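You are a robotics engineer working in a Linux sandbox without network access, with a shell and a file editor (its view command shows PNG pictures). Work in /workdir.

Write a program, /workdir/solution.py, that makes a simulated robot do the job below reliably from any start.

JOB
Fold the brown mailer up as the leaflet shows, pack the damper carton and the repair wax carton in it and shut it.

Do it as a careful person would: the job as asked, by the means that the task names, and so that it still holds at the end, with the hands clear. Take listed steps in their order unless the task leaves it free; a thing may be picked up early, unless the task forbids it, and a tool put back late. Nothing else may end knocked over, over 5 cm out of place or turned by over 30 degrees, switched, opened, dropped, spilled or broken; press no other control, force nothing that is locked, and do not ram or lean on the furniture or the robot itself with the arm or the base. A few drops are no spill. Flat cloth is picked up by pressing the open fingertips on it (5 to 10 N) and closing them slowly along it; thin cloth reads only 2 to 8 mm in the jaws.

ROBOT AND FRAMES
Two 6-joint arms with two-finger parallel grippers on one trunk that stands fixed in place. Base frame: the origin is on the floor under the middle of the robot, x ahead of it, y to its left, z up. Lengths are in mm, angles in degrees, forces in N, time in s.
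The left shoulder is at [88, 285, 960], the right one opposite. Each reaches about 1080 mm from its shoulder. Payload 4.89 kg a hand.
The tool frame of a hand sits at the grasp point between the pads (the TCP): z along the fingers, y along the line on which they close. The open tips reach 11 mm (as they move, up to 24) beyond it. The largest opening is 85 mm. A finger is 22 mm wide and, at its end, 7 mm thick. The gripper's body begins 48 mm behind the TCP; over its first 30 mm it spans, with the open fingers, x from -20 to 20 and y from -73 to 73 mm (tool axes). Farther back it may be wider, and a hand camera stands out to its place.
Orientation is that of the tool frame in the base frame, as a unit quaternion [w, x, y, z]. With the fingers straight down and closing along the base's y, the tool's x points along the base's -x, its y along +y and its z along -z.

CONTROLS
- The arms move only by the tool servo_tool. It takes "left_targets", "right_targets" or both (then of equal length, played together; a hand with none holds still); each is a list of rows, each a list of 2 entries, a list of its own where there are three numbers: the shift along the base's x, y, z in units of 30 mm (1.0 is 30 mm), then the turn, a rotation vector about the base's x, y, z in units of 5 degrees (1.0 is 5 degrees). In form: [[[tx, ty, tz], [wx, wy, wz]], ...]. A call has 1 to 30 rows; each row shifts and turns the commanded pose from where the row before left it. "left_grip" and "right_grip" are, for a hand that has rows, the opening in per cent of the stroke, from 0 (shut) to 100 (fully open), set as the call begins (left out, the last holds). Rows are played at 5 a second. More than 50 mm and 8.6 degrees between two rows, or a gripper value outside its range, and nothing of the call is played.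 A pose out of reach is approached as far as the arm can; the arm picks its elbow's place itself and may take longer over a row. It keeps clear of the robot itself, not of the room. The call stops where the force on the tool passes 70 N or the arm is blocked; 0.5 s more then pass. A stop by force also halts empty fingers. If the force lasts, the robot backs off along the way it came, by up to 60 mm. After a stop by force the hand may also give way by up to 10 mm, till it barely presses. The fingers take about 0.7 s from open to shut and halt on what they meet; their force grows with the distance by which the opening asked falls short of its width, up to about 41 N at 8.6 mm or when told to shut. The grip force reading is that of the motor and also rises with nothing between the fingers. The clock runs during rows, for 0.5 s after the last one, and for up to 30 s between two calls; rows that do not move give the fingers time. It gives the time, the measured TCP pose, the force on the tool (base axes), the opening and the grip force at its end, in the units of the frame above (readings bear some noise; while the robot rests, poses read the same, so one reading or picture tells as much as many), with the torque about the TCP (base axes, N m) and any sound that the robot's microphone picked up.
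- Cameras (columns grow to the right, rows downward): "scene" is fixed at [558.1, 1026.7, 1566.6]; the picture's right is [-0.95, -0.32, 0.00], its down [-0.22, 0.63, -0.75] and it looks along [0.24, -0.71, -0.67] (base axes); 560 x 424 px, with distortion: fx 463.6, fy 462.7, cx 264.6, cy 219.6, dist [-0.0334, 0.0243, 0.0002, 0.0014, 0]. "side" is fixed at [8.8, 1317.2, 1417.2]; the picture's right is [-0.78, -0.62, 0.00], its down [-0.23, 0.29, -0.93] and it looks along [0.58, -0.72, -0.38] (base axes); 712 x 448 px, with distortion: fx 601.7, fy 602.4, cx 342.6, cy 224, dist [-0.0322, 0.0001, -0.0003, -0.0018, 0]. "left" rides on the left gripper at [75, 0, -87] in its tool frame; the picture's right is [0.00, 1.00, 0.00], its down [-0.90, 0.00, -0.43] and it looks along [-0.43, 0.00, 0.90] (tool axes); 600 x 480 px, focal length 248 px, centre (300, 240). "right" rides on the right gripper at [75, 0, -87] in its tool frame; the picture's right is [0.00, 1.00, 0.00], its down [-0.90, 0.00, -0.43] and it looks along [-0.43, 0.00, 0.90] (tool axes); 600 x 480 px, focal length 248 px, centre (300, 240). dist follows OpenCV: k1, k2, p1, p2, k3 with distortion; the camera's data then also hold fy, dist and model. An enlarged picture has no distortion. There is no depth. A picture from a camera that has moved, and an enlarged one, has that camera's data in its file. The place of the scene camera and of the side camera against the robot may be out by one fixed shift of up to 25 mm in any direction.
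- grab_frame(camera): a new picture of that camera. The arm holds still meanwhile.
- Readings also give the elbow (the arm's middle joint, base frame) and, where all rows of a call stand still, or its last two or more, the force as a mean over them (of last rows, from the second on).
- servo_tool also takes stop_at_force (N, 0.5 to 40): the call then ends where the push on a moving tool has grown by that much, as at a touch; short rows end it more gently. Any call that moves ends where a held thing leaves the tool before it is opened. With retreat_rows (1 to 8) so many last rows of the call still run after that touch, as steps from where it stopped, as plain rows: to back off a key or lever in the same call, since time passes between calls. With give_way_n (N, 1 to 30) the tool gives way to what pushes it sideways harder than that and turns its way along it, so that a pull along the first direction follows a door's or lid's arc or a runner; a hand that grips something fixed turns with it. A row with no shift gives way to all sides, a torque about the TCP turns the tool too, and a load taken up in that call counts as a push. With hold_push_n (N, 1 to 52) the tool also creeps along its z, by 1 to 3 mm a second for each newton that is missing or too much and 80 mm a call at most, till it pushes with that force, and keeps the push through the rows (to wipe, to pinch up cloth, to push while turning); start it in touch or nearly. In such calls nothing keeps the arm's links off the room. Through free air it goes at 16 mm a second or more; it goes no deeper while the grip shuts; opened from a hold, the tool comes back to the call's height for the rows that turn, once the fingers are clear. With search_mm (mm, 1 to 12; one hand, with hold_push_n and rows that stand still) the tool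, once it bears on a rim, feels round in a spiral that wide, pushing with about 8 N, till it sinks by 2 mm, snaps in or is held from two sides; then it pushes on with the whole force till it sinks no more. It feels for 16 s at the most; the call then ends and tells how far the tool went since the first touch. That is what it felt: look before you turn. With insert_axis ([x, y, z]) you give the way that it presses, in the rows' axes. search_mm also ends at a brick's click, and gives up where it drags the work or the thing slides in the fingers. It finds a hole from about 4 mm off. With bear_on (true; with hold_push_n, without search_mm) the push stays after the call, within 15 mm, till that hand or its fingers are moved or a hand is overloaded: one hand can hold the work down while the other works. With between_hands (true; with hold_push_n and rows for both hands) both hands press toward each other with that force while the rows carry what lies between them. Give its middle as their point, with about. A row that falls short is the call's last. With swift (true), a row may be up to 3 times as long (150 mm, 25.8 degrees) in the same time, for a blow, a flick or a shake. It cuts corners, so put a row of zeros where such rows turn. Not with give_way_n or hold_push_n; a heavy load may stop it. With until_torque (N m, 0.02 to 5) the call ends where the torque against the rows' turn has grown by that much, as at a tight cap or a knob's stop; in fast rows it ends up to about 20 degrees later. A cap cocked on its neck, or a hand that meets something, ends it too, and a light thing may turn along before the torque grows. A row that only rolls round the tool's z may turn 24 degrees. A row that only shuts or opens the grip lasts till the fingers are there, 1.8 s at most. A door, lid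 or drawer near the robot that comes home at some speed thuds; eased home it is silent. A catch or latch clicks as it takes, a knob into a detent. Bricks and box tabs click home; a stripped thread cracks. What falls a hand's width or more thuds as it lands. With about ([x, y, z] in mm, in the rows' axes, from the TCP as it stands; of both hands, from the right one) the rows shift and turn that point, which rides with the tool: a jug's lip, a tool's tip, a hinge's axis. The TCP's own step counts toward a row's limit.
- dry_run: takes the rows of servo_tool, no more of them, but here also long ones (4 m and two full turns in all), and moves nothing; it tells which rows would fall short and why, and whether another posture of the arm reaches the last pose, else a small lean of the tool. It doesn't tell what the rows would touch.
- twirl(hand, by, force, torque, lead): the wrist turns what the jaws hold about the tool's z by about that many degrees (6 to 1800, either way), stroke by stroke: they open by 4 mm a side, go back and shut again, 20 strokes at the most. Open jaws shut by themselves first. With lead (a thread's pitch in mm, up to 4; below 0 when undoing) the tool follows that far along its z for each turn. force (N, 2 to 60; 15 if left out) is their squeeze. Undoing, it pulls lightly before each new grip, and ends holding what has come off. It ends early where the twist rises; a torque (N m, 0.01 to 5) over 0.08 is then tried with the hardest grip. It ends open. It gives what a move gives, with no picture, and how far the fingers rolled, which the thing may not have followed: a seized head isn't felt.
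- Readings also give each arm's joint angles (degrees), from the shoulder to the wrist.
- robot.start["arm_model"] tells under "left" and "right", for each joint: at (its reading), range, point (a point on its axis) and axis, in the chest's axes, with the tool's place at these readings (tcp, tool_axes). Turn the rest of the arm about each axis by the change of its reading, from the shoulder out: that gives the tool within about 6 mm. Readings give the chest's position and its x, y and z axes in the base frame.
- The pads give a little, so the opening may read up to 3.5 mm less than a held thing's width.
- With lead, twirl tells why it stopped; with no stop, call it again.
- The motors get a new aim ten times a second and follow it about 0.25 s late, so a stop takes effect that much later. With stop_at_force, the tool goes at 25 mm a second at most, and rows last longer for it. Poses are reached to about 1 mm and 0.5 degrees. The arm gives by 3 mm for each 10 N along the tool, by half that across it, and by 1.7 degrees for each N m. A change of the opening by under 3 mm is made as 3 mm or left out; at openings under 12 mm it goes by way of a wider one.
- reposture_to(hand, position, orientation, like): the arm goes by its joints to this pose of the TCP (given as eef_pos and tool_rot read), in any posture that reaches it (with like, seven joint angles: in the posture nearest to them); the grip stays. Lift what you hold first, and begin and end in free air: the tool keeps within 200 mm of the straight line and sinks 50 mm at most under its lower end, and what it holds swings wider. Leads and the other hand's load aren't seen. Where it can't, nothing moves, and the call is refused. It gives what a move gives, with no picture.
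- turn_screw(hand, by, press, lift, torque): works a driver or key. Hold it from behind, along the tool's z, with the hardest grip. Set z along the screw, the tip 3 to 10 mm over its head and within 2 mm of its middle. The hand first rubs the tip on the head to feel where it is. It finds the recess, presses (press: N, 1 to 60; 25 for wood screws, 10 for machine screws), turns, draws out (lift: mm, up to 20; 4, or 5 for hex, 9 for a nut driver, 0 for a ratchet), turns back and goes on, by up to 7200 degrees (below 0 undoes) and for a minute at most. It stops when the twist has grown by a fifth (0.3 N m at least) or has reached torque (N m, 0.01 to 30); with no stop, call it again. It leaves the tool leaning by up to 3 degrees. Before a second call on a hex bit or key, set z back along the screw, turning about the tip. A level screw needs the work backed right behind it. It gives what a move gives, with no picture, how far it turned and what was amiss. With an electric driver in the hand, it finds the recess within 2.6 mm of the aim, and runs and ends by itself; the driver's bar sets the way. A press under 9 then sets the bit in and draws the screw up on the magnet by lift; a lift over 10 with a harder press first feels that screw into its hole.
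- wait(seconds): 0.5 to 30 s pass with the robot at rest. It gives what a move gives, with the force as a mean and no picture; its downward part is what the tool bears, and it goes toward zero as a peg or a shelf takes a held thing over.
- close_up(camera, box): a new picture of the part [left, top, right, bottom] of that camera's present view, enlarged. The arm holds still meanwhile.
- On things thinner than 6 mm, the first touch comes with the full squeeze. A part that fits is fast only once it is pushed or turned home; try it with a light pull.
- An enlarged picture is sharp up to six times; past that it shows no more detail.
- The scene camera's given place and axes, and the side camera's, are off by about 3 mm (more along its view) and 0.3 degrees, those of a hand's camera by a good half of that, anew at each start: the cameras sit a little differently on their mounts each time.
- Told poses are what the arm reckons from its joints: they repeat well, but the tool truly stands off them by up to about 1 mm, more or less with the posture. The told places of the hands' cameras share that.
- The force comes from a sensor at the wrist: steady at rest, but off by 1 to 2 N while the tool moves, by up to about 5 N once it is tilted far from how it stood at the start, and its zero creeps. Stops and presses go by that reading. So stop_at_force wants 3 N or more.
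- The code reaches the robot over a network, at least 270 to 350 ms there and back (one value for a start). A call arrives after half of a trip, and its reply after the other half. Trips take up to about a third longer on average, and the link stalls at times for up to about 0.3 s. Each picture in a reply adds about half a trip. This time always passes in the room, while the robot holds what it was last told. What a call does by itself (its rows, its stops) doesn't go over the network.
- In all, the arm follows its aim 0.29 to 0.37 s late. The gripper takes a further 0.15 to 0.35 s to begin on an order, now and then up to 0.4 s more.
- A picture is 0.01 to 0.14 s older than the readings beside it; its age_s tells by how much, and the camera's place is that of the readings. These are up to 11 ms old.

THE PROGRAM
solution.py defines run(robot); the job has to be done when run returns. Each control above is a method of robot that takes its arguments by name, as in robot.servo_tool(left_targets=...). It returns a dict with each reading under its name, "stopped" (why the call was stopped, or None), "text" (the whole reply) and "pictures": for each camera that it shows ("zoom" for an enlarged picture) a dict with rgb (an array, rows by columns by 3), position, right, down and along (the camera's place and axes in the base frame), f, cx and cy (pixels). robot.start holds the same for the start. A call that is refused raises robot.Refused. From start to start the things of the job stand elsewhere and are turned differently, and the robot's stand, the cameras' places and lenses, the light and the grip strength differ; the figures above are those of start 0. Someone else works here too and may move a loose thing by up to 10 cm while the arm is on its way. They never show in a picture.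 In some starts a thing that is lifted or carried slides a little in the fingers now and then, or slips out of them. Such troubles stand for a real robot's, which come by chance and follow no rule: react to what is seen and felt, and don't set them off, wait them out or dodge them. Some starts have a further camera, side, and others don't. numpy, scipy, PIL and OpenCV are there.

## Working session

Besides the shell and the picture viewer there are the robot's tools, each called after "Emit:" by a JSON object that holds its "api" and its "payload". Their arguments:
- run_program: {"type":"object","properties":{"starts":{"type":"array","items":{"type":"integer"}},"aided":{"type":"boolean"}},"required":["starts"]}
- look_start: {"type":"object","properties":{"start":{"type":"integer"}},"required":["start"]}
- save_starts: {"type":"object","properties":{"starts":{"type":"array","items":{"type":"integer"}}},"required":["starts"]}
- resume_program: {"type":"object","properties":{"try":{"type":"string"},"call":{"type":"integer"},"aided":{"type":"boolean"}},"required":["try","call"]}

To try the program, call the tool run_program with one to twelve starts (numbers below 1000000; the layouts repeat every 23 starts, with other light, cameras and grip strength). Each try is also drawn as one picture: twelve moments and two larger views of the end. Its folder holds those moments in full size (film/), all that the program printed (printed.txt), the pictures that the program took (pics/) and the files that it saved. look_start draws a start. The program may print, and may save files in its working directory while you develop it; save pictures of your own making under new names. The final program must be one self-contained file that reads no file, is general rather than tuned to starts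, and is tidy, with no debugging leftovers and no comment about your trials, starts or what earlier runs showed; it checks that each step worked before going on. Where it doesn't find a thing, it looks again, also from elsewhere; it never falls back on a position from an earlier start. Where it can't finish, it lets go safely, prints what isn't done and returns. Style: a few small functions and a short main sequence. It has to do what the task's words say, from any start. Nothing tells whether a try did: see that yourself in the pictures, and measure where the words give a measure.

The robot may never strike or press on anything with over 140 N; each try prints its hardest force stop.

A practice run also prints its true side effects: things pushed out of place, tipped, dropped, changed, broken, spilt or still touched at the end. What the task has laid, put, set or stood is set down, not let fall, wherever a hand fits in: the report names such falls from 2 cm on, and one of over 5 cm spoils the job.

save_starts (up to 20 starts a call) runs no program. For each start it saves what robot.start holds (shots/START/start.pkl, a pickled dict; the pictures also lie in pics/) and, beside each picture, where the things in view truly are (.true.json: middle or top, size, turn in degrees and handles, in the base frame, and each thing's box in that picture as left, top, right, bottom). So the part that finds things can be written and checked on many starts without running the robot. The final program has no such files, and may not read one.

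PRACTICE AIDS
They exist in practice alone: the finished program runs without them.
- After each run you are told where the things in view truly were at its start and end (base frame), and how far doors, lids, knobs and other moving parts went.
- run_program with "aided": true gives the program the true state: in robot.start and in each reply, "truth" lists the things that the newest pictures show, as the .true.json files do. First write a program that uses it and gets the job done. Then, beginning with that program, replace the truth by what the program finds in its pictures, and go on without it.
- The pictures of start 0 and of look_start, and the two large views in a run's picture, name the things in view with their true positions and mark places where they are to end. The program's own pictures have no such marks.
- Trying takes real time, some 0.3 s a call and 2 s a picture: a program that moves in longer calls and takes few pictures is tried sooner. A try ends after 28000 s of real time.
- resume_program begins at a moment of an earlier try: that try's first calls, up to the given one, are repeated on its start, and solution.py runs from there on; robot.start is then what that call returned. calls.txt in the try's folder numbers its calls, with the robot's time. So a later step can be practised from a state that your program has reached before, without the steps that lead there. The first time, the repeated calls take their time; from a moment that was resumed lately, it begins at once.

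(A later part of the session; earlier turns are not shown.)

View /workdir/m.png

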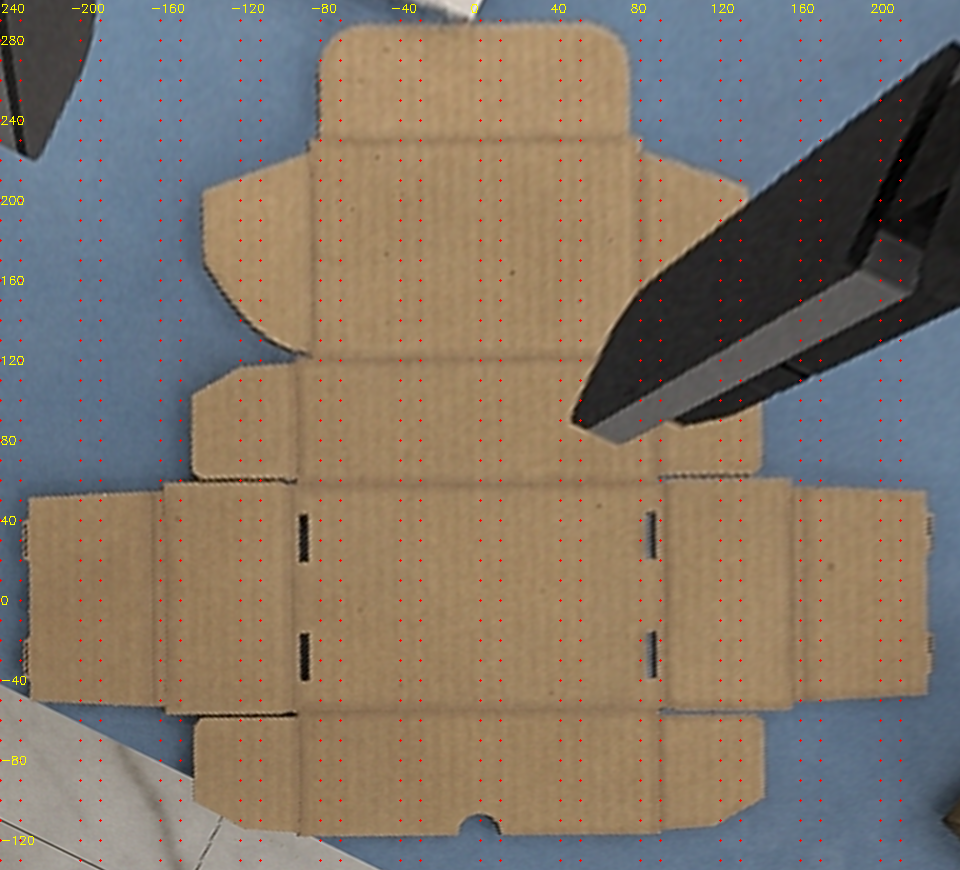

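```bash
cd /workdir; ls
```

```text
chk.py
core.py
dev.py
dump.py
e1.py
e2.py
e3.py
lib0.py
lib1.py
m.png
mk.sh
mont.py
pics
rect.py
runs
shots
show.py
solution.py
start0
steps.py
t.py
tr.sh
viz.py
```

```bash
cd /workdir; cat core.py; cat steps.py
```

```text
import re

import numpy as np
import cv2
from scipy.spatial.transform import Rotation as Rot

LEFT, RIGHT = -1, 1
NAME = {LEFT: "left", RIGHT: "right"}
TABLE_Z = 740.0
TIP = 24.0
UP = np.array([0.0, 0.0, 1.0])


def vec(*a):
    return np.array(a, float)


def cosd(a):
    return np.cos(np.radians(a))


def sind(a):
    return np.sin(np.radians(a))


def turn(axis, angle):
    return Rot.from_euler(axis, angle, degrees=True)


def attitude(lean=0, toward=0, cam=-90, side=RIGHT):
    """Fingers down, camera at azimuth cam, then the wrist leant toward an azimuth; mirrored for the left."""
    if side == LEFT:
        toward, cam = 180 - toward, 180 - cam
    down = turn("z", cam) * turn("x", 180)
    return Rot.from_rotvec(vec(-sind(toward), cosd(toward), 0) * lean, degrees=True) * down


def tip_drop(width):
    """How far the fingertips draw back from their shut length at this opening."""
    return 57.2 - np.sqrt(57.5 ** 2 - (width / 2 - 5.7) ** 2)


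def touching(point, normal, R):
    """Pose at which the shut fingertips' corner just meets the plane through point."""
    n = R.inv().apply(normal)
    return point + np.asarray(normal) * (11 * abs(n[0]) + 7.3 * abs(n[1]) - 2.5 * min(abs(n[0]), abs(n[2]))), R


class Arms:
    """Both arms, moved by fingertip poses that are given in a work frame."""

    def __init__(self, robot):
        self.robot = robot
        self.last = robot.start
        self.origin, self.axes = vec(0, 0, TABLE_Z), Rot.identity()
        self.aim = {h: self.measured(h) for h in NAME}

    def measured(self, h):
        w, x, y, z = self.last[NAME[h] + "_tool_rot"]
        R = Rot.from_quat([x, y, z, w])
        return np.array(self.last[NAME[h] + "_eef_pos"]) + R.apply([0, 0, TIP]), R

    def set_frame(self, x, y, yaw):
        self.origin, self.axes = vec(x, y, TABLE_Z), turn("z", yaw)

    def local(self, pose):
        return self.axes.inv().apply(pose[0] - self.origin), self.axes.inv() * pose[1]

    def at(self, h):
        return self.local(self.measured(h))[0]

    def force(self, h):
        return self.axes.inv().apply(self.last[NAME[h] + "_force"])

    def width(self, h):
        return self.last[NAME[h] + "_width"]

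    def shifted(self, h, *by):
        p, R = self.local(self.aim[h])
        return p + by, R

    def _poses(self, paths, step, angle):
        now = {h: self.aim[h] for h in paths}
        out = {h: [] for h in paths}
        for k in range(max(map(len, paths.values()))):
            to = {h: w[min(k, len(w) - 1)] for h, w in paths.items()}
            to = {h: (self.origin + self.axes.apply(p), self.axes * R) for h, (p, R) in to.items()}
            shift = {h: to[h][0] - now[h][0] for h in paths}
            spin = {h: (to[h][1] * now[h][1].inv()).as_rotvec(degrees=True) for h in paths}
            n = max(max(np.linalg.norm(shift[h]) / step, np.linalg.norm(spin[h]) / angle, 1) for h in paths)
            n = int(np.ceil(n - 1e-6))
            for h in paths:
                out[h] += [(now[h][0] + shift[h] * i / n, Rot.from_rotvec(spin[h] * i / n, degrees=True) * now[h][1])
                           for i in range(1, n + 1)]
            now = to
        return out

    def _row(self, h, pose):
        (p0, R0), (p1, R1) = self.aim[h], pose
        self.aim[h] = pose
        shift = p1 - R1.apply([0, 0, TIP]) - p0 + R0.apply([0, 0, TIP])
        return [list(shift / 30), list((R1 * R0.inv()).as_rotvec(degrees=True) / 5)]

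    def move(self, paths, grips=None, step=40, angle=8, **options):
        """Play waypoints {hand: pose or [poses]}; grips are openings in mm. Tells whether it was stopped."""
        paths = {h: w if isinstance(w, list) else [w] for h, w in paths.items()}
        poses = self._poses(paths, step, angle)
        if "insert_axis" in options:
            options["insert_axis"] = list(self.axes.apply(options["insert_axis"]))
        for h, w in (grips or {}).items():
            options[NAME[h] + "_grip"] = min(100.0, w / 0.85)
        while any(poses.values()):
            rows = {NAME[h] + "_targets": [self._row(h, p) for p in poses[h][:30]] for h in poses}
            self.last = self.robot.servo_tool(**rows, **options)
            stop = self.last["stopped"] or ""
            if "left the tool" in stop:
                played = int(re.search(r"row (\d+)", self.last["text"]).group(1))
                self.aim.update({h: self.measured(h) for h in poses})
                poses = self._poses({h: [self.local(p) for p in w[played - 1:]] for h, w in poses.items()}, step, angle)
                continue
            poses = {h: [] if stop else w[30:] for h, w in poses.items()}
            for h in poses:
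                if not poses[h]:
                    self._resync(h, stop or "hold_push_n" in options)
        return bool(stop)

    def _resync(self, h, lost):
        """Follow the servo's own aim, which a stop or a force-held push leaves elsewhere."""
        p, R = self.measured(h)
        f = np.array(self.last[NAME[h] + "_force"])
        if lost:
            z = R.apply(UP)
            self.aim[h] = (p - 0.15 * (f + z * (f @ z)), self.aim[h][1] if (R * self.aim[h][1].inv()).magnitude() < 0.04 else R)
        elif np.linalg.norm(f) < 2.5 and np.linalg.norm(p - self.aim[h][0]) > 2.5:
            self.aim[h] = (p, R)

    def grip(self, h, width):
        self.move({h: self.shifted(h, 0, 0, 0)}, {h: width})

    def press(self, h, force):
        """Bear straight down with this force, and keep it up while the other hand works."""
        self.move({h: [self.shifted(h, 0, 0, 0)] * 6}, hold_push_n=force, bear_on=True, insert_axis=-UP)


# Places below are in the mailer's frame: u to the right, v toward the lid, z up from the table.
CARD = 3.0
HINGE_V = 56.5
EDGE_V = -50.0


def feel_down(a, h, depth=25):
    """Lower the hand till it touches."""
    return a.move({h: a.shifted(h, 0, 0, -depth)}, stop_at_force=4)


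def hold(a, h, spot, R, width, force=22, high=90):
    """Pin the blank to the table with the fingertips at this spot."""
    p = touching(vec(*spot, CARD), UP, R)[0] + R.apply(UP) * tip_drop(width)
    a.move({h: [(p + UP * high, R), (p + UP * 7, R)]}, {h: width})
    feel_down(a, h)
    a.press(h, force)


def lift(a, h, by=90):
    a.move({h: a.shifted(h, 0, 0, by)})


def shift_blank(a, path):
    """Cage the blank between fingertips in two opposite corners of its outline and slide it along the path."""
    R = attitude()
    corner = lambda h, gap: vec(h * (142 + 7.3 + gap), -h * (57.5 + 11 + gap), 0)
    a.move({h: [(corner(h, 8) + UP * z, R) for z in (120, 8)] for h in NAME}, {h: 0 for h in NAME})
    for h in NAME:
        feel_down(a, h)
    level = {h: UP * (a.at(h)[2] - 1.3) for h in NAME}
    cage = lambda h, gap, place: a.local((vec(*place[:2], TABLE_Z) + turn("z", place[2]).apply(corner(h, gap) + level[h]),
                                          turn("z", place[2]) * R))
    a.move({h: [cage(h, 0.7, place) for place in path] for h in NAME}, step=9, angle=2.5)
    a.set_frame(*path[-1])
    a.move({h: [(corner(h, 4) + UP * z, R) for z in (2, 80)] for h in NAME}, step=25)


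def steps(first, last, by=9):
    return np.linspace(first, last, int(abs(last - first) // by) + 2)


def back_arc(first, last, r):
    def pose(t):
        away = np.interp(t, [40, 80], [-3, 18])
        n = vec(0, sind(t), -cosd(t))
        spot = vec(-58, HINGE_V + r * cosd(t), CARD / 2 + r * sind(t))
        return touching(spot + n * CARD / 2, n, attitude(50, away, away - 90, LEFT))
    return [pose(t) for t in steps(first, last)]


def on_wall(h, end, angle, r, R):
    """Fingertips on the outside of the front (end -1) or back (end 1) wall, r from its hinge."""
    n = vec(0, end * sind(angle), -cosd(angle))
    return touching(vec(h * 32, end * (HINGE_V + r * cosd(angle)), CARD / 2 + r * sind(angle)) + n * CARD / 2, n, R)


def crease(a, h, end, R, force, seconds):
    """Press the folded-over wall down, so that it springs back no further than upright."""
    a.move({h: on_wall(h, end, 136, 55, R)}, step=10)
    a.move({h: [a.shifted(h, 0, 0, 0)] * 5 * seconds}, hold_push_n=force, insert_axis=vec(0, -end * 0.45, -0.89))
    a.move({h: on_wall(h, end, 125, 54, R)}, step=8)


def fold_back_wall(a):
    """Tip the blank on the table's edge, slip a finger under the lid and swing the back wall over."""
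    R = back_arc(0, 0, 0)[0][1]
    rock = attitude(20, -90)
    spot = vec(20, EDGE_V - 28, CARD + 4) + rock.apply(UP) * tip_drop(85)
    a.move({LEFT: [(vec(-115, 255, z), R) for z in (100, 10)], RIGHT: [(spot + UP * z, rock) for z in (70, 5)]},
           {LEFT: 0, RIGHT: 85})
    a.move({RIGHT: (spot - UP * 13, rock)}, step=4)
    a.move({LEFT: (vec(-60, 246, 10), R)}, step=20)
    a.move({RIGHT: (spot + UP * 25, rock)}, step=8)
    hold(a, RIGHT, (20, -18), attitude(62, -90), 65, force=28, high=30)
    a.move({LEFT: back_arc(12, 100, 188) + back_arc(100, 134, 108)}, step=25)
    crease(a, LEFT, 1, attitude(25, 30, -60, LEFT), 24, 12)
    a.move({LEFT: back_arc(125, 60, 70)}, step=12)
    a.move({LEFT: a.shifted(LEFT, -140, 30, 50)})
    a.move({RIGHT: a.shifted(RIGHT, 0, -30, 60)})


def front_arc(first, last):
    return [on_wall(RIGHT, -1, t, 48, attitude(55, -90)) for t in steps(first, last)]


def fold_front_wall(a):
    """Lift the front wall where it overhangs the table and swing it over."""
    R = front_arc(40, 40)[0][1]
    pin = attitude(20, -30, -90, LEFT)
    a.move({LEFT: [(vec(-220, -10, 150), pin), (vec(-90, 0, 110), pin)], RIGHT: (vec(60, -150, 70), R)}, {LEFT: 0, RIGHT: 0})
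    hold(a, LEFT, (-62, 16), pin, 0, force=32)
    a.move({RIGHT: [(vec(32, -150, 20), R), (vec(32, -140, -26), R), (vec(32, -104, -26), R)]}, step=25)
    a.move({RIGHT: front_arc(40, 134)}, step=10)
    crease(a, RIGHT, -1, attitude(35, -80), 16, 5)
    a.move({RIGHT: front_arc(125, 55) + [(vec(32, -130, 100), R)]}, step=12)
    a.move({LEFT: a.shifted(LEFT, -20, -20, 110), RIGHT: (vec(200, -60, 130), attitude())})


def pinch_front_wall(a, h):
    """Take the front wall between the pads, which stands it upright and squares the mailer to the hand."""
    R = turn("x", 2) * attitude(25, 0, 0, h)
    spot = vec(h * 32, -HINGE_V - 1, 28)
    a.move({h: [(spot + [h * 70, -25, 110], R), (spot + [h * 15, -12, 55], R), (spot + [0, -12, 0], R)]}, {h: 55})
    a.move({h: [(spot + [0, -5, 0], R)] * 3}, {h: 20})
    a.move({h: [(spot, R)] * 4}, {h: 0})


def let_go(a, h):
    a.move({h: [a.shifted(h, 0, 0, 0)] * 3}, {h: 40})
    a.move({h: [a.shifted(h, h * 22, -5, 50), a.shifted(h, h * 110, -10, 110)]})


def carry(a, h, place):
    """Slide the mailer, held by this hand, to another place on the table."""
    pose = a.local(a.aim[h])
    a.set_frame(*place)
    a.move({h: pose}, step=12, angle=3)


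def ear_arc(h, end, first, last):
    """Fingertip poses round the hinge of an ear; end is -1 at the front wall and 1 at the back wall."""
    def pose(t):
        wall = 80 + 9 * cosd(t) if end > 0 else 88
        rise, inward = vec(0, end * cosd(wall), sind(wall)), vec(0, -end * sind(wall), cosd(wall))
        along, n = vec(h * cosd(t), 0, 0) + inward * sind(t), vec(h * sind(t), 0, 0) - inward * cosd(t)
        if end < 0:
            R = attitude(np.interp(t, [20, 110], [20, 10]), np.interp(t, [20, 110], [-70, 0]), -90, h)
        else:
            R = attitude(np.interp(t, [70, 130], [55, 25]), np.interp(t, [0, 70, 130], [5, -25, -60]), -90, h)
        return touching(vec(h * 90, end * HINGE_V, CARD / 2) + rise * 20 + along * 38 + n * CARD / 2, n, R)
    return [pose(t) for t in steps(first, last)]


def fold_ear(a, h, end):
    p, R = ear_arc(h, end, 0, 0)[0]
    p = p + [0, end * 38, 0]
    way = [(vec(h * 215, -20, 110), R), (p + [h * 85, 0, 70], R), (p + [h * 30, 0, 20], R)] if end > 0 else [(p + UP * 75, R)]
    a.move({h: way + [(p, R)]}, {h: 0})
    a.move({h: ear_arc(h, end, 0, 164) + ear_arc(h, end, 164, 65)}, step=10)
    a.move({h: a.shifted(h, h * 25, -10, 70)})


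def right_back_wall(a, h):
    """Push the back wall upright again, while the other hand holds the front wall."""
    R = attitude(50, 25, -65, h)
    way = [(vec(h * 215, -20, 110), R), (vec(h * 215, 115, 90), R), (vec(h * 130, 115, 48), R),
           touching(vec(h * 75, 95, 48), vec(0, 1, 0), R)]
    a.move({h: way}, {h: 0})
    a.move({h: touching(vec(h * 75, 56, 48), vec(0, 1, 0), R)}, step=6)
    a.move({h: way[::-1]}, step=25)


def tilted(h, pitch, roll):
    """Fingers closing along u; the wrist leans toward the robot by pitch and outward by roll."""
    return turn("y", h * roll) * turn("x", pitch) * attitude()


def side_arc(h, first, last):
    """Fingertips under the front edge of the outer wall as it swings up."""
    def pose(t):
        n = vec(h * sind(t), 0, -cosd(t))
        spot = vec(h * (93 + 52 * cosd(t)), np.interp(t, [36, 55], [-46, -36]), CARD / 2 + 52 * sind(t))
        return touching(spot + n * (CARD / 2 + 5), n, tilted(h, 55, np.interp(t, [20, 80], [0, 25])))
    return [pose(t) for t in steps(first, last)]


def lift_side(a, h):
    """The holding hand tips the mailer, so that a finger gets under the side wall and bends it up."""
    p, R = level = a.local(a.aim[-h])
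    pivot, tip = vec(-h * 94, 0, 0), turn("y", -h * 14)
    under = tilted(h, 55, 0)
    a.move({h: [(vec(h * 170, -105, 100), under), (vec(h * 150, -85, 12), under)]}, {h: 0})
    a.move({-h: (pivot + tip.apply(p - pivot), tip * R)}, angle=2)
    a.move({h: (vec(h * 150, -46, 12), under)}, step=15, stop_at_force=5)
    a.move({-h: level}, angle=1.5, stop_at_force=10)
    a.move({h: side_arc(h, 36, 85) + side_arc(h, 85, 85) * 8 + side_arc(h, 85, 30)}, step=12)
    a.move({h: [(vec(h * 160, -90, 20), under), (vec(h * 170, -105, 100), under)]})


def stand_side(a, h):
    R = side_arc(h, 30, 30)[0][1]
    a.move({h: [(vec(h * 170, -105, 100), R), (vec(h * 160, -90, 16), R)]}, {h: 0})
    top = [touching(vec(h * 96, v, 106), vec(h, 0, 0), tilted(h, pitch, 30)) for v, pitch in ((-30, 45), (-5, 12))]
    a.move({h: side_arc(h, 30, 90) + top}, step=12)


def roll_arc(h, fork):
    """The inner finger rolls the inner wall over; the outer one comes down behind the outer wall."""
    def pose(u, z, roll):
        R = tilted(h, 12, roll)
        return vec(h * u, -5, z) + turn("y", h * roll).apply([h * fork / 2, 0, 0]) + R.apply(UP) * tip_drop(fork), R
    inner_pad = [(86, 105, 30), (80, 94, 30), (78, 80, 30), (96 - fork * cosd(30), 66, 30), (95.5 - fork * cosd(20), 55, 20),
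                 (95.5 - fork * cosd(8), 38, 8), (95.5 - fork, 24, 0)]
    return [pose(*p) for p in inner_pad]


def roll_side(a, h):
    a.move({h: [a.shifted(h, 0, 0, 0)] + roll_arc(h, 26)}, {h: 26}, step=8)
    for w in (18, 13, 0):
        a.move({h: [(vec(h * np.interp(w, [10, 36], [89.8, 77.5]), -5, 22), tilted(h, 12, 0))] * 8}, {h: w}, step=4)
    a.move({h: [a.shifted(h, 0, 0, 0)] * 3}, {h: 30})
    lift(a, h, 62)
    R = attitude(10, -90)
    a.move({h: [(vec(h * 88, 0, 78), R)] * 3}, {h: 0})
    a.move({h: [(vec(h * 88, 0, 62), R)] * 2}, step=3)
    a.move({h: a.shifted(h, h * 40, -30, 80)})


BITE = 9.0


def grip_attitude(lean, back=0):
    return turn("x", -back) * attitude(lean, 0, 0)


def pick(a, carton, lean):
    """Take a carton by the top of its long sides, with a light grip."""
    x, y, yaw, (_, width, _), top = carton
    a.set_frame(x, y, yaw)
    R = grip_attitude(lean)
    a.move({RIGHT: [(vec(0, 0, z), R) for z in (130, top + 25)]}, {RIGHT: width + 20})
    spot = vec(0, 0, top - BITE) + R.apply(UP) * tip_drop(width)
    a.move({RIGHT: (spot, R)}, step=12)
    a.move({RIGHT: [(spot, R)] * 4}, {RIGHT: width - 3})
    a.move({RIGHT: (spot + UP * 75, R)}, step=20)


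def put_in(a, width, v, back, lean):
    """Lower the held carton into the mailer as far as the hand fits in, and let it go."""
    R = grip_attitude(lean, back)
    spot = vec(0, v, 23) + R.apply(UP) * tip_drop(width)
    a.move({RIGHT: [(vec(150, v - 10, 110), R), (spot + [0, -6, 70], R), (spot + UP * 40, R)]}, step=25)
    a.move({RIGHT: (spot, R)}, step=10)
    a.move({RIGHT: [(spot, R)] * 3}, {RIGHT: width + 7})
    a.move({RIGHT: [(spot + UP * 40, R), (spot + [0, -10, 90], R)]}, step=20)


def push_back(a):
    """Slide the carton that lies in the middle of the mailer to its back wall."""
    first, last = attitude(8, 90), attitude(12, -90)
    a.move({RIGHT: [(vec(0, -38, 105), first), (vec(0, -38, 50), first)]}, {RIGHT: 0})
    a.move({RIGHT: [(vec(0, -38, 10), first), (vec(0, -25, 10), attitude()), (vec(0, 9, 10), last)]}, step=10, angle=4)
    a.move({RIGHT: [(vec(0, -5, 10), last), (vec(0, -20, 100), last)]}, step=25)


def steady(a, h):
    """Hold the mailer down by the outer edge of a side wall, clear of the lid."""
    R = attitude(20, 0, 0, h)
    p = vec(h * 96, -8, 66) + R.apply(UP) * tip_drop(70)
    a.move({h: [(p + [h * 70, 0, 70], R), (p + UP * 30, R), (p + UP * 7, R)]}, {h: 70})
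    feel_down(a, h)
    a.press(h, 18)


def withdraw(a, h):
    a.move({h: [a.shifted(h, 0, 0, 20), a.shifted(h, h * 110, -20, 70)]})


LID_HINGE = vec(0, HINGE_V, 64.5)
LID = 108.5


def on_lid(swing, pose):
    """A pose given for the upright lid, from its hinge, when the lid has swung forward by this angle."""
    return LID_HINGE + turn("x", swing).apply(pose[0]), turn("x", swing) * pose[1]


def flap_pose(swing, t, r=28):
    return on_lid(swing, (UP * LID + turn("x", t).apply([-20, 0, r]), turn("x", t) * attitude(0, 0, 0, LEFT)))


def fold_flap(a, swing):
    """Pinch the tuck flap from above and twist it over."""
    a.move({LEFT: [(vec(-150, 40, 250), attitude(10, 0, 0, LEFT)), flap_pose(swing, 0, 85), flap_pose(swing, 0)]}, {LEFT: 75})
    a.move({LEFT: [flap_pose(swing, 0)] * 3}, {LEFT: 0})
    twist = [flap_pose(np.interp(t, [50, 125], [swing, -42]), t) for t in steps(0, 125)]
    a.move({LEFT: twist + twist[-1:] * 40 + [flap_pose(-25, 98), flap_pose(-12, 72)]}, angle=5)
    a.move({LEFT: [flap_pose(-12, 72)] * 2}, {LEFT: 30})
    a.move({LEFT: [flap_pose(-12, 72, 90), (vec(-60, -30, 260), attitude(20, -90, 0, LEFT))]})


def wing_pose(h, swing, u, v, fork):
    """The leading corner of the front finger's pad at u, v before the lid; the other finger is behind it."""
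    R = attitude(45, 0, 0, h)
    return on_lid(swing, (vec(h * (u + 7.8), v + fork / 2, 44) + R.apply(UP) * tip_drop(fork), R))


def fold_wing(a, h, swing):
    """Sweep the wing forward with one finger, then squeeze it against the lid."""
    arc = [(112, 35), (112, 10), (110, -10), (100, -25), (86, -33), (70, -34), (56, -30)]
    way = [wing_pose(h, swing, u, v, 50) for u, v in arc]
    clear = wing_pose(h, swing, 190, 35, 50)
    a.move({h: [(clear[0] + UP * 50, clear[1]), clear, way[0]]}, {h: 50})
    a.move({h: way[1:]}, step=8)
    a.move({h: [wing_pose(h, swing, 48, -22, 26)] * 2}, {h: 26}, step=4)
    a.move({h: [wing_pose(h, swing, 46, -14, 17)] * 20}, {h: 17}, step=4)
    a.move({h: [wing_pose(h, swing, 60, -38, 50), wing_pose(h, swing, 150, -38, 50)]}, {h: 50}, step=10)


def fork_pose(swing, below, lean, fork, gap=0):
    """The rear fingertip on the lid's outside, so far below the flap's crease; the wrist leans back from the lid."""
    R = turn("x", -lean) * attitude(0, 0, 0, LEFT)
    rear = vec(-12, CARD / 2 + gap, LID - below)
    return on_lid(swing, (rear + turn("x", -lean).apply([0, -fork / 2, 0]) + R.apply(UP) * tip_drop(fork), R))


def shut_lid(a, swing):
    """Take the lid and its flap in the open jaws, swing them down till the flap is in, and press the lid home."""
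    a.move({LEFT: [fork_pose(swing, -70, 5, 44, 8), fork_pose(swing, -25, 5, 44, 8)]}, {LEFT: 44})
    a.move({LEFT: fork_pose(swing, 22, 5, 44, 6)}, step=5)
    a.move({LEFT: [fork_pose(swing + 5, 26, 12, 34)] * 2}, {LEFT: 34}, step=4)
    a.move({LEFT: [fork_pose(t, 32, np.interp(t, [0, 25], [15, 30]), 34) for t in steps(swing + 8, 55, 6)]}, step=9)
    a.move({LEFT: [fork_pose(t, 32, 31, 34) for t in (60, 65, 70)]}, step=5)
    a.move({LEFT: [fork_pose(74, 24, 50, 34), fork_pose(78, 18, 70, 34)]}, step=5)
    a.move({LEFT: [fork_pose(84, 18, 76, 34)]}, step=5)
    a.move({LEFT: [fork_pose(93, 18, 84, 34)]}, step=4, stop_at_force=12)
```

```bash
cd /workdir; cat dev.py; cat t.py; cat mk.sh tr.sh; cat rect.py
```

```text
# ---- development only
import pickle, sys
class Spy:
    def __init__(s,robot):
        s.r=robot; s.start=robot.start; s.Refused=robot.Refused; s.T={}; s.log=[]; s.n=0; s.tag=''; s.a=None; s.out=open('trace.txt','w'); s.prev={}; s.cur=[]; s.note(robot.start)
    def note(s,r):
        s.cur=[]
        for t in r.get('truth') or []: s.T[t['name'].replace('brown mailer ','')]=t; s.cur.append(t['name'].replace('brown mailer ',''))
        if 'left_eef_pos' in r: s.rd=r; s.log.append((s.n,s.tag,{k:v for k,v in r.items() if k.startswith(('left_','right_','time'))},dict(s.T)))
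    def __getattr__(s,n):
        def f(**k):
            fr=sys._getframe(1)
            while 'self' in fr.f_locals and fr.f_back: fr=fr.f_back
            s.tag=fr.f_code.co_name
            r=getattr(s.r,n)(**k); s.n+=1; s.note(r); msg=''
            if n in('servo_tool','reposture_to'):
                x=[l for l in r['text'].split('\n') if not l.startswith(('time','left_','right_','chest','left joints','right joints')) and l.strip()]
                msg=' | '.join(x)
                msg=re.sub(r'stops so far: [^|]*\|? ?','',msg)
                if 'as much as was asked' in msg or ('hold_push_n' in k and not r['stopped'] and 'sound' not in msg and 'short' not in msg): msg=''
                if r.get('heard') and 'heard' not in msg: msg='heard: '+r['heard']+' '+msg
            s.line(n,k,msg)
            return r
        return f
    def line(s,n,k,msg):
        a=s.a; f=lambda v:','.join('%.0f'%x for x in v).replace('-0','0'); t='%d %s'%(s.n,s.tag[:12])
        if a is not None and n in('servo_tool','reposture_to','wait'):
            keep=a.last; a.last=s.rd
            for h in NAME:
                F=a.force(h)
                if NAME[h]+'_targets' in k or np.linalg.norm(F)>2.5: t+=' %s(%s)'%(NAME[h][0].upper(),f(a.at(h)))+('w%.0f'%a.width(h) if a.width(h)>1 else '')+('F'+f(F) if np.linalg.norm(F)>1.8 else '')
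            a.last=keep
        m=s.T.get('brown mailer'); now={abbr(n):round(x['now']) for n,x in s.T.items() if 'now' in x}
        if m and a is not None: now['M']=f(a.axes.inv().apply(np.array(m['centre'])-a.origin))+'y%.0ft%.0f'%((m['yaw']-a.axes.as_euler('zyx',degrees=True)[0]+180)%360-180,m.get('tilt',0))
        for c in('damper carton','repair wax carton'):
            if c in s.T and a is not None and s.T[c]['centre']!=s.prev.get(c): s.prev[c]=s.T[c]['centre']; t+=' %s:%s y%.0f t%s'%(c[:3],f(a.axes.inv().apply(np.array(s.T[c]['centre'])-a.origin)),s.T[c]['yaw']-a.axes.as_euler('zyx',degrees=True)[0],s.T[c].get('tilt',0))
        t+=' '+' '.join('%s=%s'%kv for kv in now.items() if s.prev.get(kv[0],0)!=kv[1]); s.prev.update(now)
        s.out.write(t+(' !'+msg[:150] if msg else '')+'\n'); s.out.flush()
    def save(s): pickle.dump(s.log,open('log.pkl','wb'))
def true_pose(T):
    c=np.array(T['brown mailer']['centre']); y=T['brown mailer']['yaw']
    a,b=T.get('left outer wall'),T.get('right outer wall')
    if a and b:
        d=np.array(b['pivot'])-a['pivot']; yy=np.degrees(np.arctan2(d[1],d[0])); cc=(np.array(b['pivot'])+a['pivot'])/2
        if abs(yy-y)<.8 and np.linalg.norm((cc-c)[:2])<1.5: y=yy; c=(c+2*cc)/3
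    return c[0],c[1],y
FAR={(752,47),(759,68),(787,192),(732,288),(729,207),(769,134),(780,240),(750,272),(776,98)}
def true_edge(T):
    c=T['brown mailer']['centre']; return 625 if any(abs(c[0]-x)+abs(c[1]-y)<4 for x,y in FAR) else 575
def abbr(n): return ''.join(w[0] for w in n.split())
CAMS={}
def watch(a,cam='side',at=(0,40,40),r=200):
    c=a.robot.cams.get(cam)
    if c is None: c=a.robot.cams[cam]=a.robot.grab_frame(camera=cam)['pictures'][cam]
    d=a.origin+a.axes.apply(at)-c['position']; w=d@c['along']
    x,y,h=c['f']*(d@c['right'])/w+c['cx'],c['f']*(d@c['down'])/w+c['cy'],c['f']*r/w
    H,W=c['rgb'].shape[:2]
    a.robot.close_up(camera=cam,box=[int(max(0,x-1.3*h)),int(max(0,y-h)),int(min(W,x+1.3*h)),int(min(H,y+h))])
def run(robot):
    r=Spy(robot); r.cams=dict(robot.start.get('pictures') or {}); a=r.a=Arms(r)
    try: main(a,r)
    finally: r.save()
def true_carton(r,name):
    t=r.T[name]; c=t['centre']; yaw=t['yaw']
    if vec(cosd(yaw),sind(yaw))@(vec(60,-420)-c[:2])<0: yaw+=180
    return c[0],c[1],yaw,t['size'],c[2]+t['size'][2]/2-TABLE_Z
def angles(r): return {abbr(k):round(v['now']) for k,v in r.T.items() if 'now' in v and abs(v['now'])>2}
def main(a,r):
    def fix(set=True):
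        watch(a,'scene',(0,0,80),200)
        if set: a.set_frame(*true_pose(r.T))
        print(a.robot.n,angles(r))
    a.set_frame(663,236,-91); fix()
    shut_lid(a,-13); fix(0); a.robot.wait(seconds=3)
    lift(a,LEFT,80); fix(0); withdraw(a,RIGHT); a.robot.wait(seconds=20); fix(0)
cat core.py steps.py dev.py ${1:-t.py} > solution.py
d=$(ls -d runs/* | tail -1); [ -n "$3" ] && d=$(ls -d runs/$3*); echo $d
sed -n "${1:-1},${2:-999}p" $d/trace.txt | sed 's/stopped in row [0-9]* (\([a-z]*\) hand): the held thing left the tool.*/LEFT-TOOL/' | awk '{o=""; for(i=1;i<=NF;i++){k=substr($i,1,2); if(k=="L("||k=="R("){split($i,p,"F"); gsub(/[0-9]\)/,")",p[1]); q=$i; sub(/\).*/,"",q); n=split(substr(q,3),c,","); d=0; for(j=1;j<=3;j++){d+=(c[j]-P[k,j])^2; P[k,j]=c[j]}; if(d<6 && $2!="feel_down" && $2!="hold" && $i~/,[23][0-9]$/) continue}; o=o" "$i}; print substr(o,2)}'
import numpy as np, cv2, json
def load(f):
    c=json.load(open(f[:-4]+'.json')); c={k:(np.array(v) if isinstance(v,list) else v) for k,v in c.items()}
    c['rgb']=cv2.imread(f)[:,:,::-1].copy(); return c
def proj(c,P):
    d=np.asarray(P,float)-c['position']; z=d@c['along']; x=d@c['right']/z; y=d@c['down']/z
    if 'dist' in c:
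        k1,k2,p1,p2,k3=c['dist']; r=x*x+y*y; g=1+k1*r+k2*r*r+k3*r**3
        x,y=x*g+2*p1*x*y+p2*(r+2*x*x), y*g+p1*(r+2*y*y)+2*p2*x*y
    return np.stack([c['f']*x+c['cx'],c.get('fy',c['f'])*y+c['cy']],-1)
def rect(c,o,yaw,ur,vr,s,z):
    a=np.radians(yaw); U=np.array([np.cos(a),np.sin(a),0]); V=np.array([-np.sin(a),np.cos(a),0])
    u,v=np.meshgrid(np.arange(ur[0],ur[1],1/s),np.arange(vr[1],vr[0],-1/s))
    P=np.array([o[0],o[1],z])+u[...,None]*U+v[...,None]*V
    p=(proj(c,P)-0.5).astype(np.float32)
    return cv2.remap(c['rgb'],p[...,0],p[...,1],cv2.INTER_CUBIC)
def grid(im,ur,vr,s,st=20):
    im=im.copy()
    for u in range(int(np.ceil(ur[0]/st))*st,ur[1],st):
        x=int((u-ur[0])*s); cv2.putText(im,str(u),(x-10,12),0,.4,(255,255,0))
        for v in range(int(np.ceil(vr[0]/10))*10,vr[1],10):
            for uu in (0,10): cv2.circle(im,(x+int(uu*s),int((vr[1]-v)*s)),1,(255,0,0),-1)
    for v in range(int(np.ceil(vr[0]/st))*st,vr[1],st): cv2.putText(im,str(v),(0,int((vr[1]-v)*s)+4),0,.4,(255,255,0))
    return im
```

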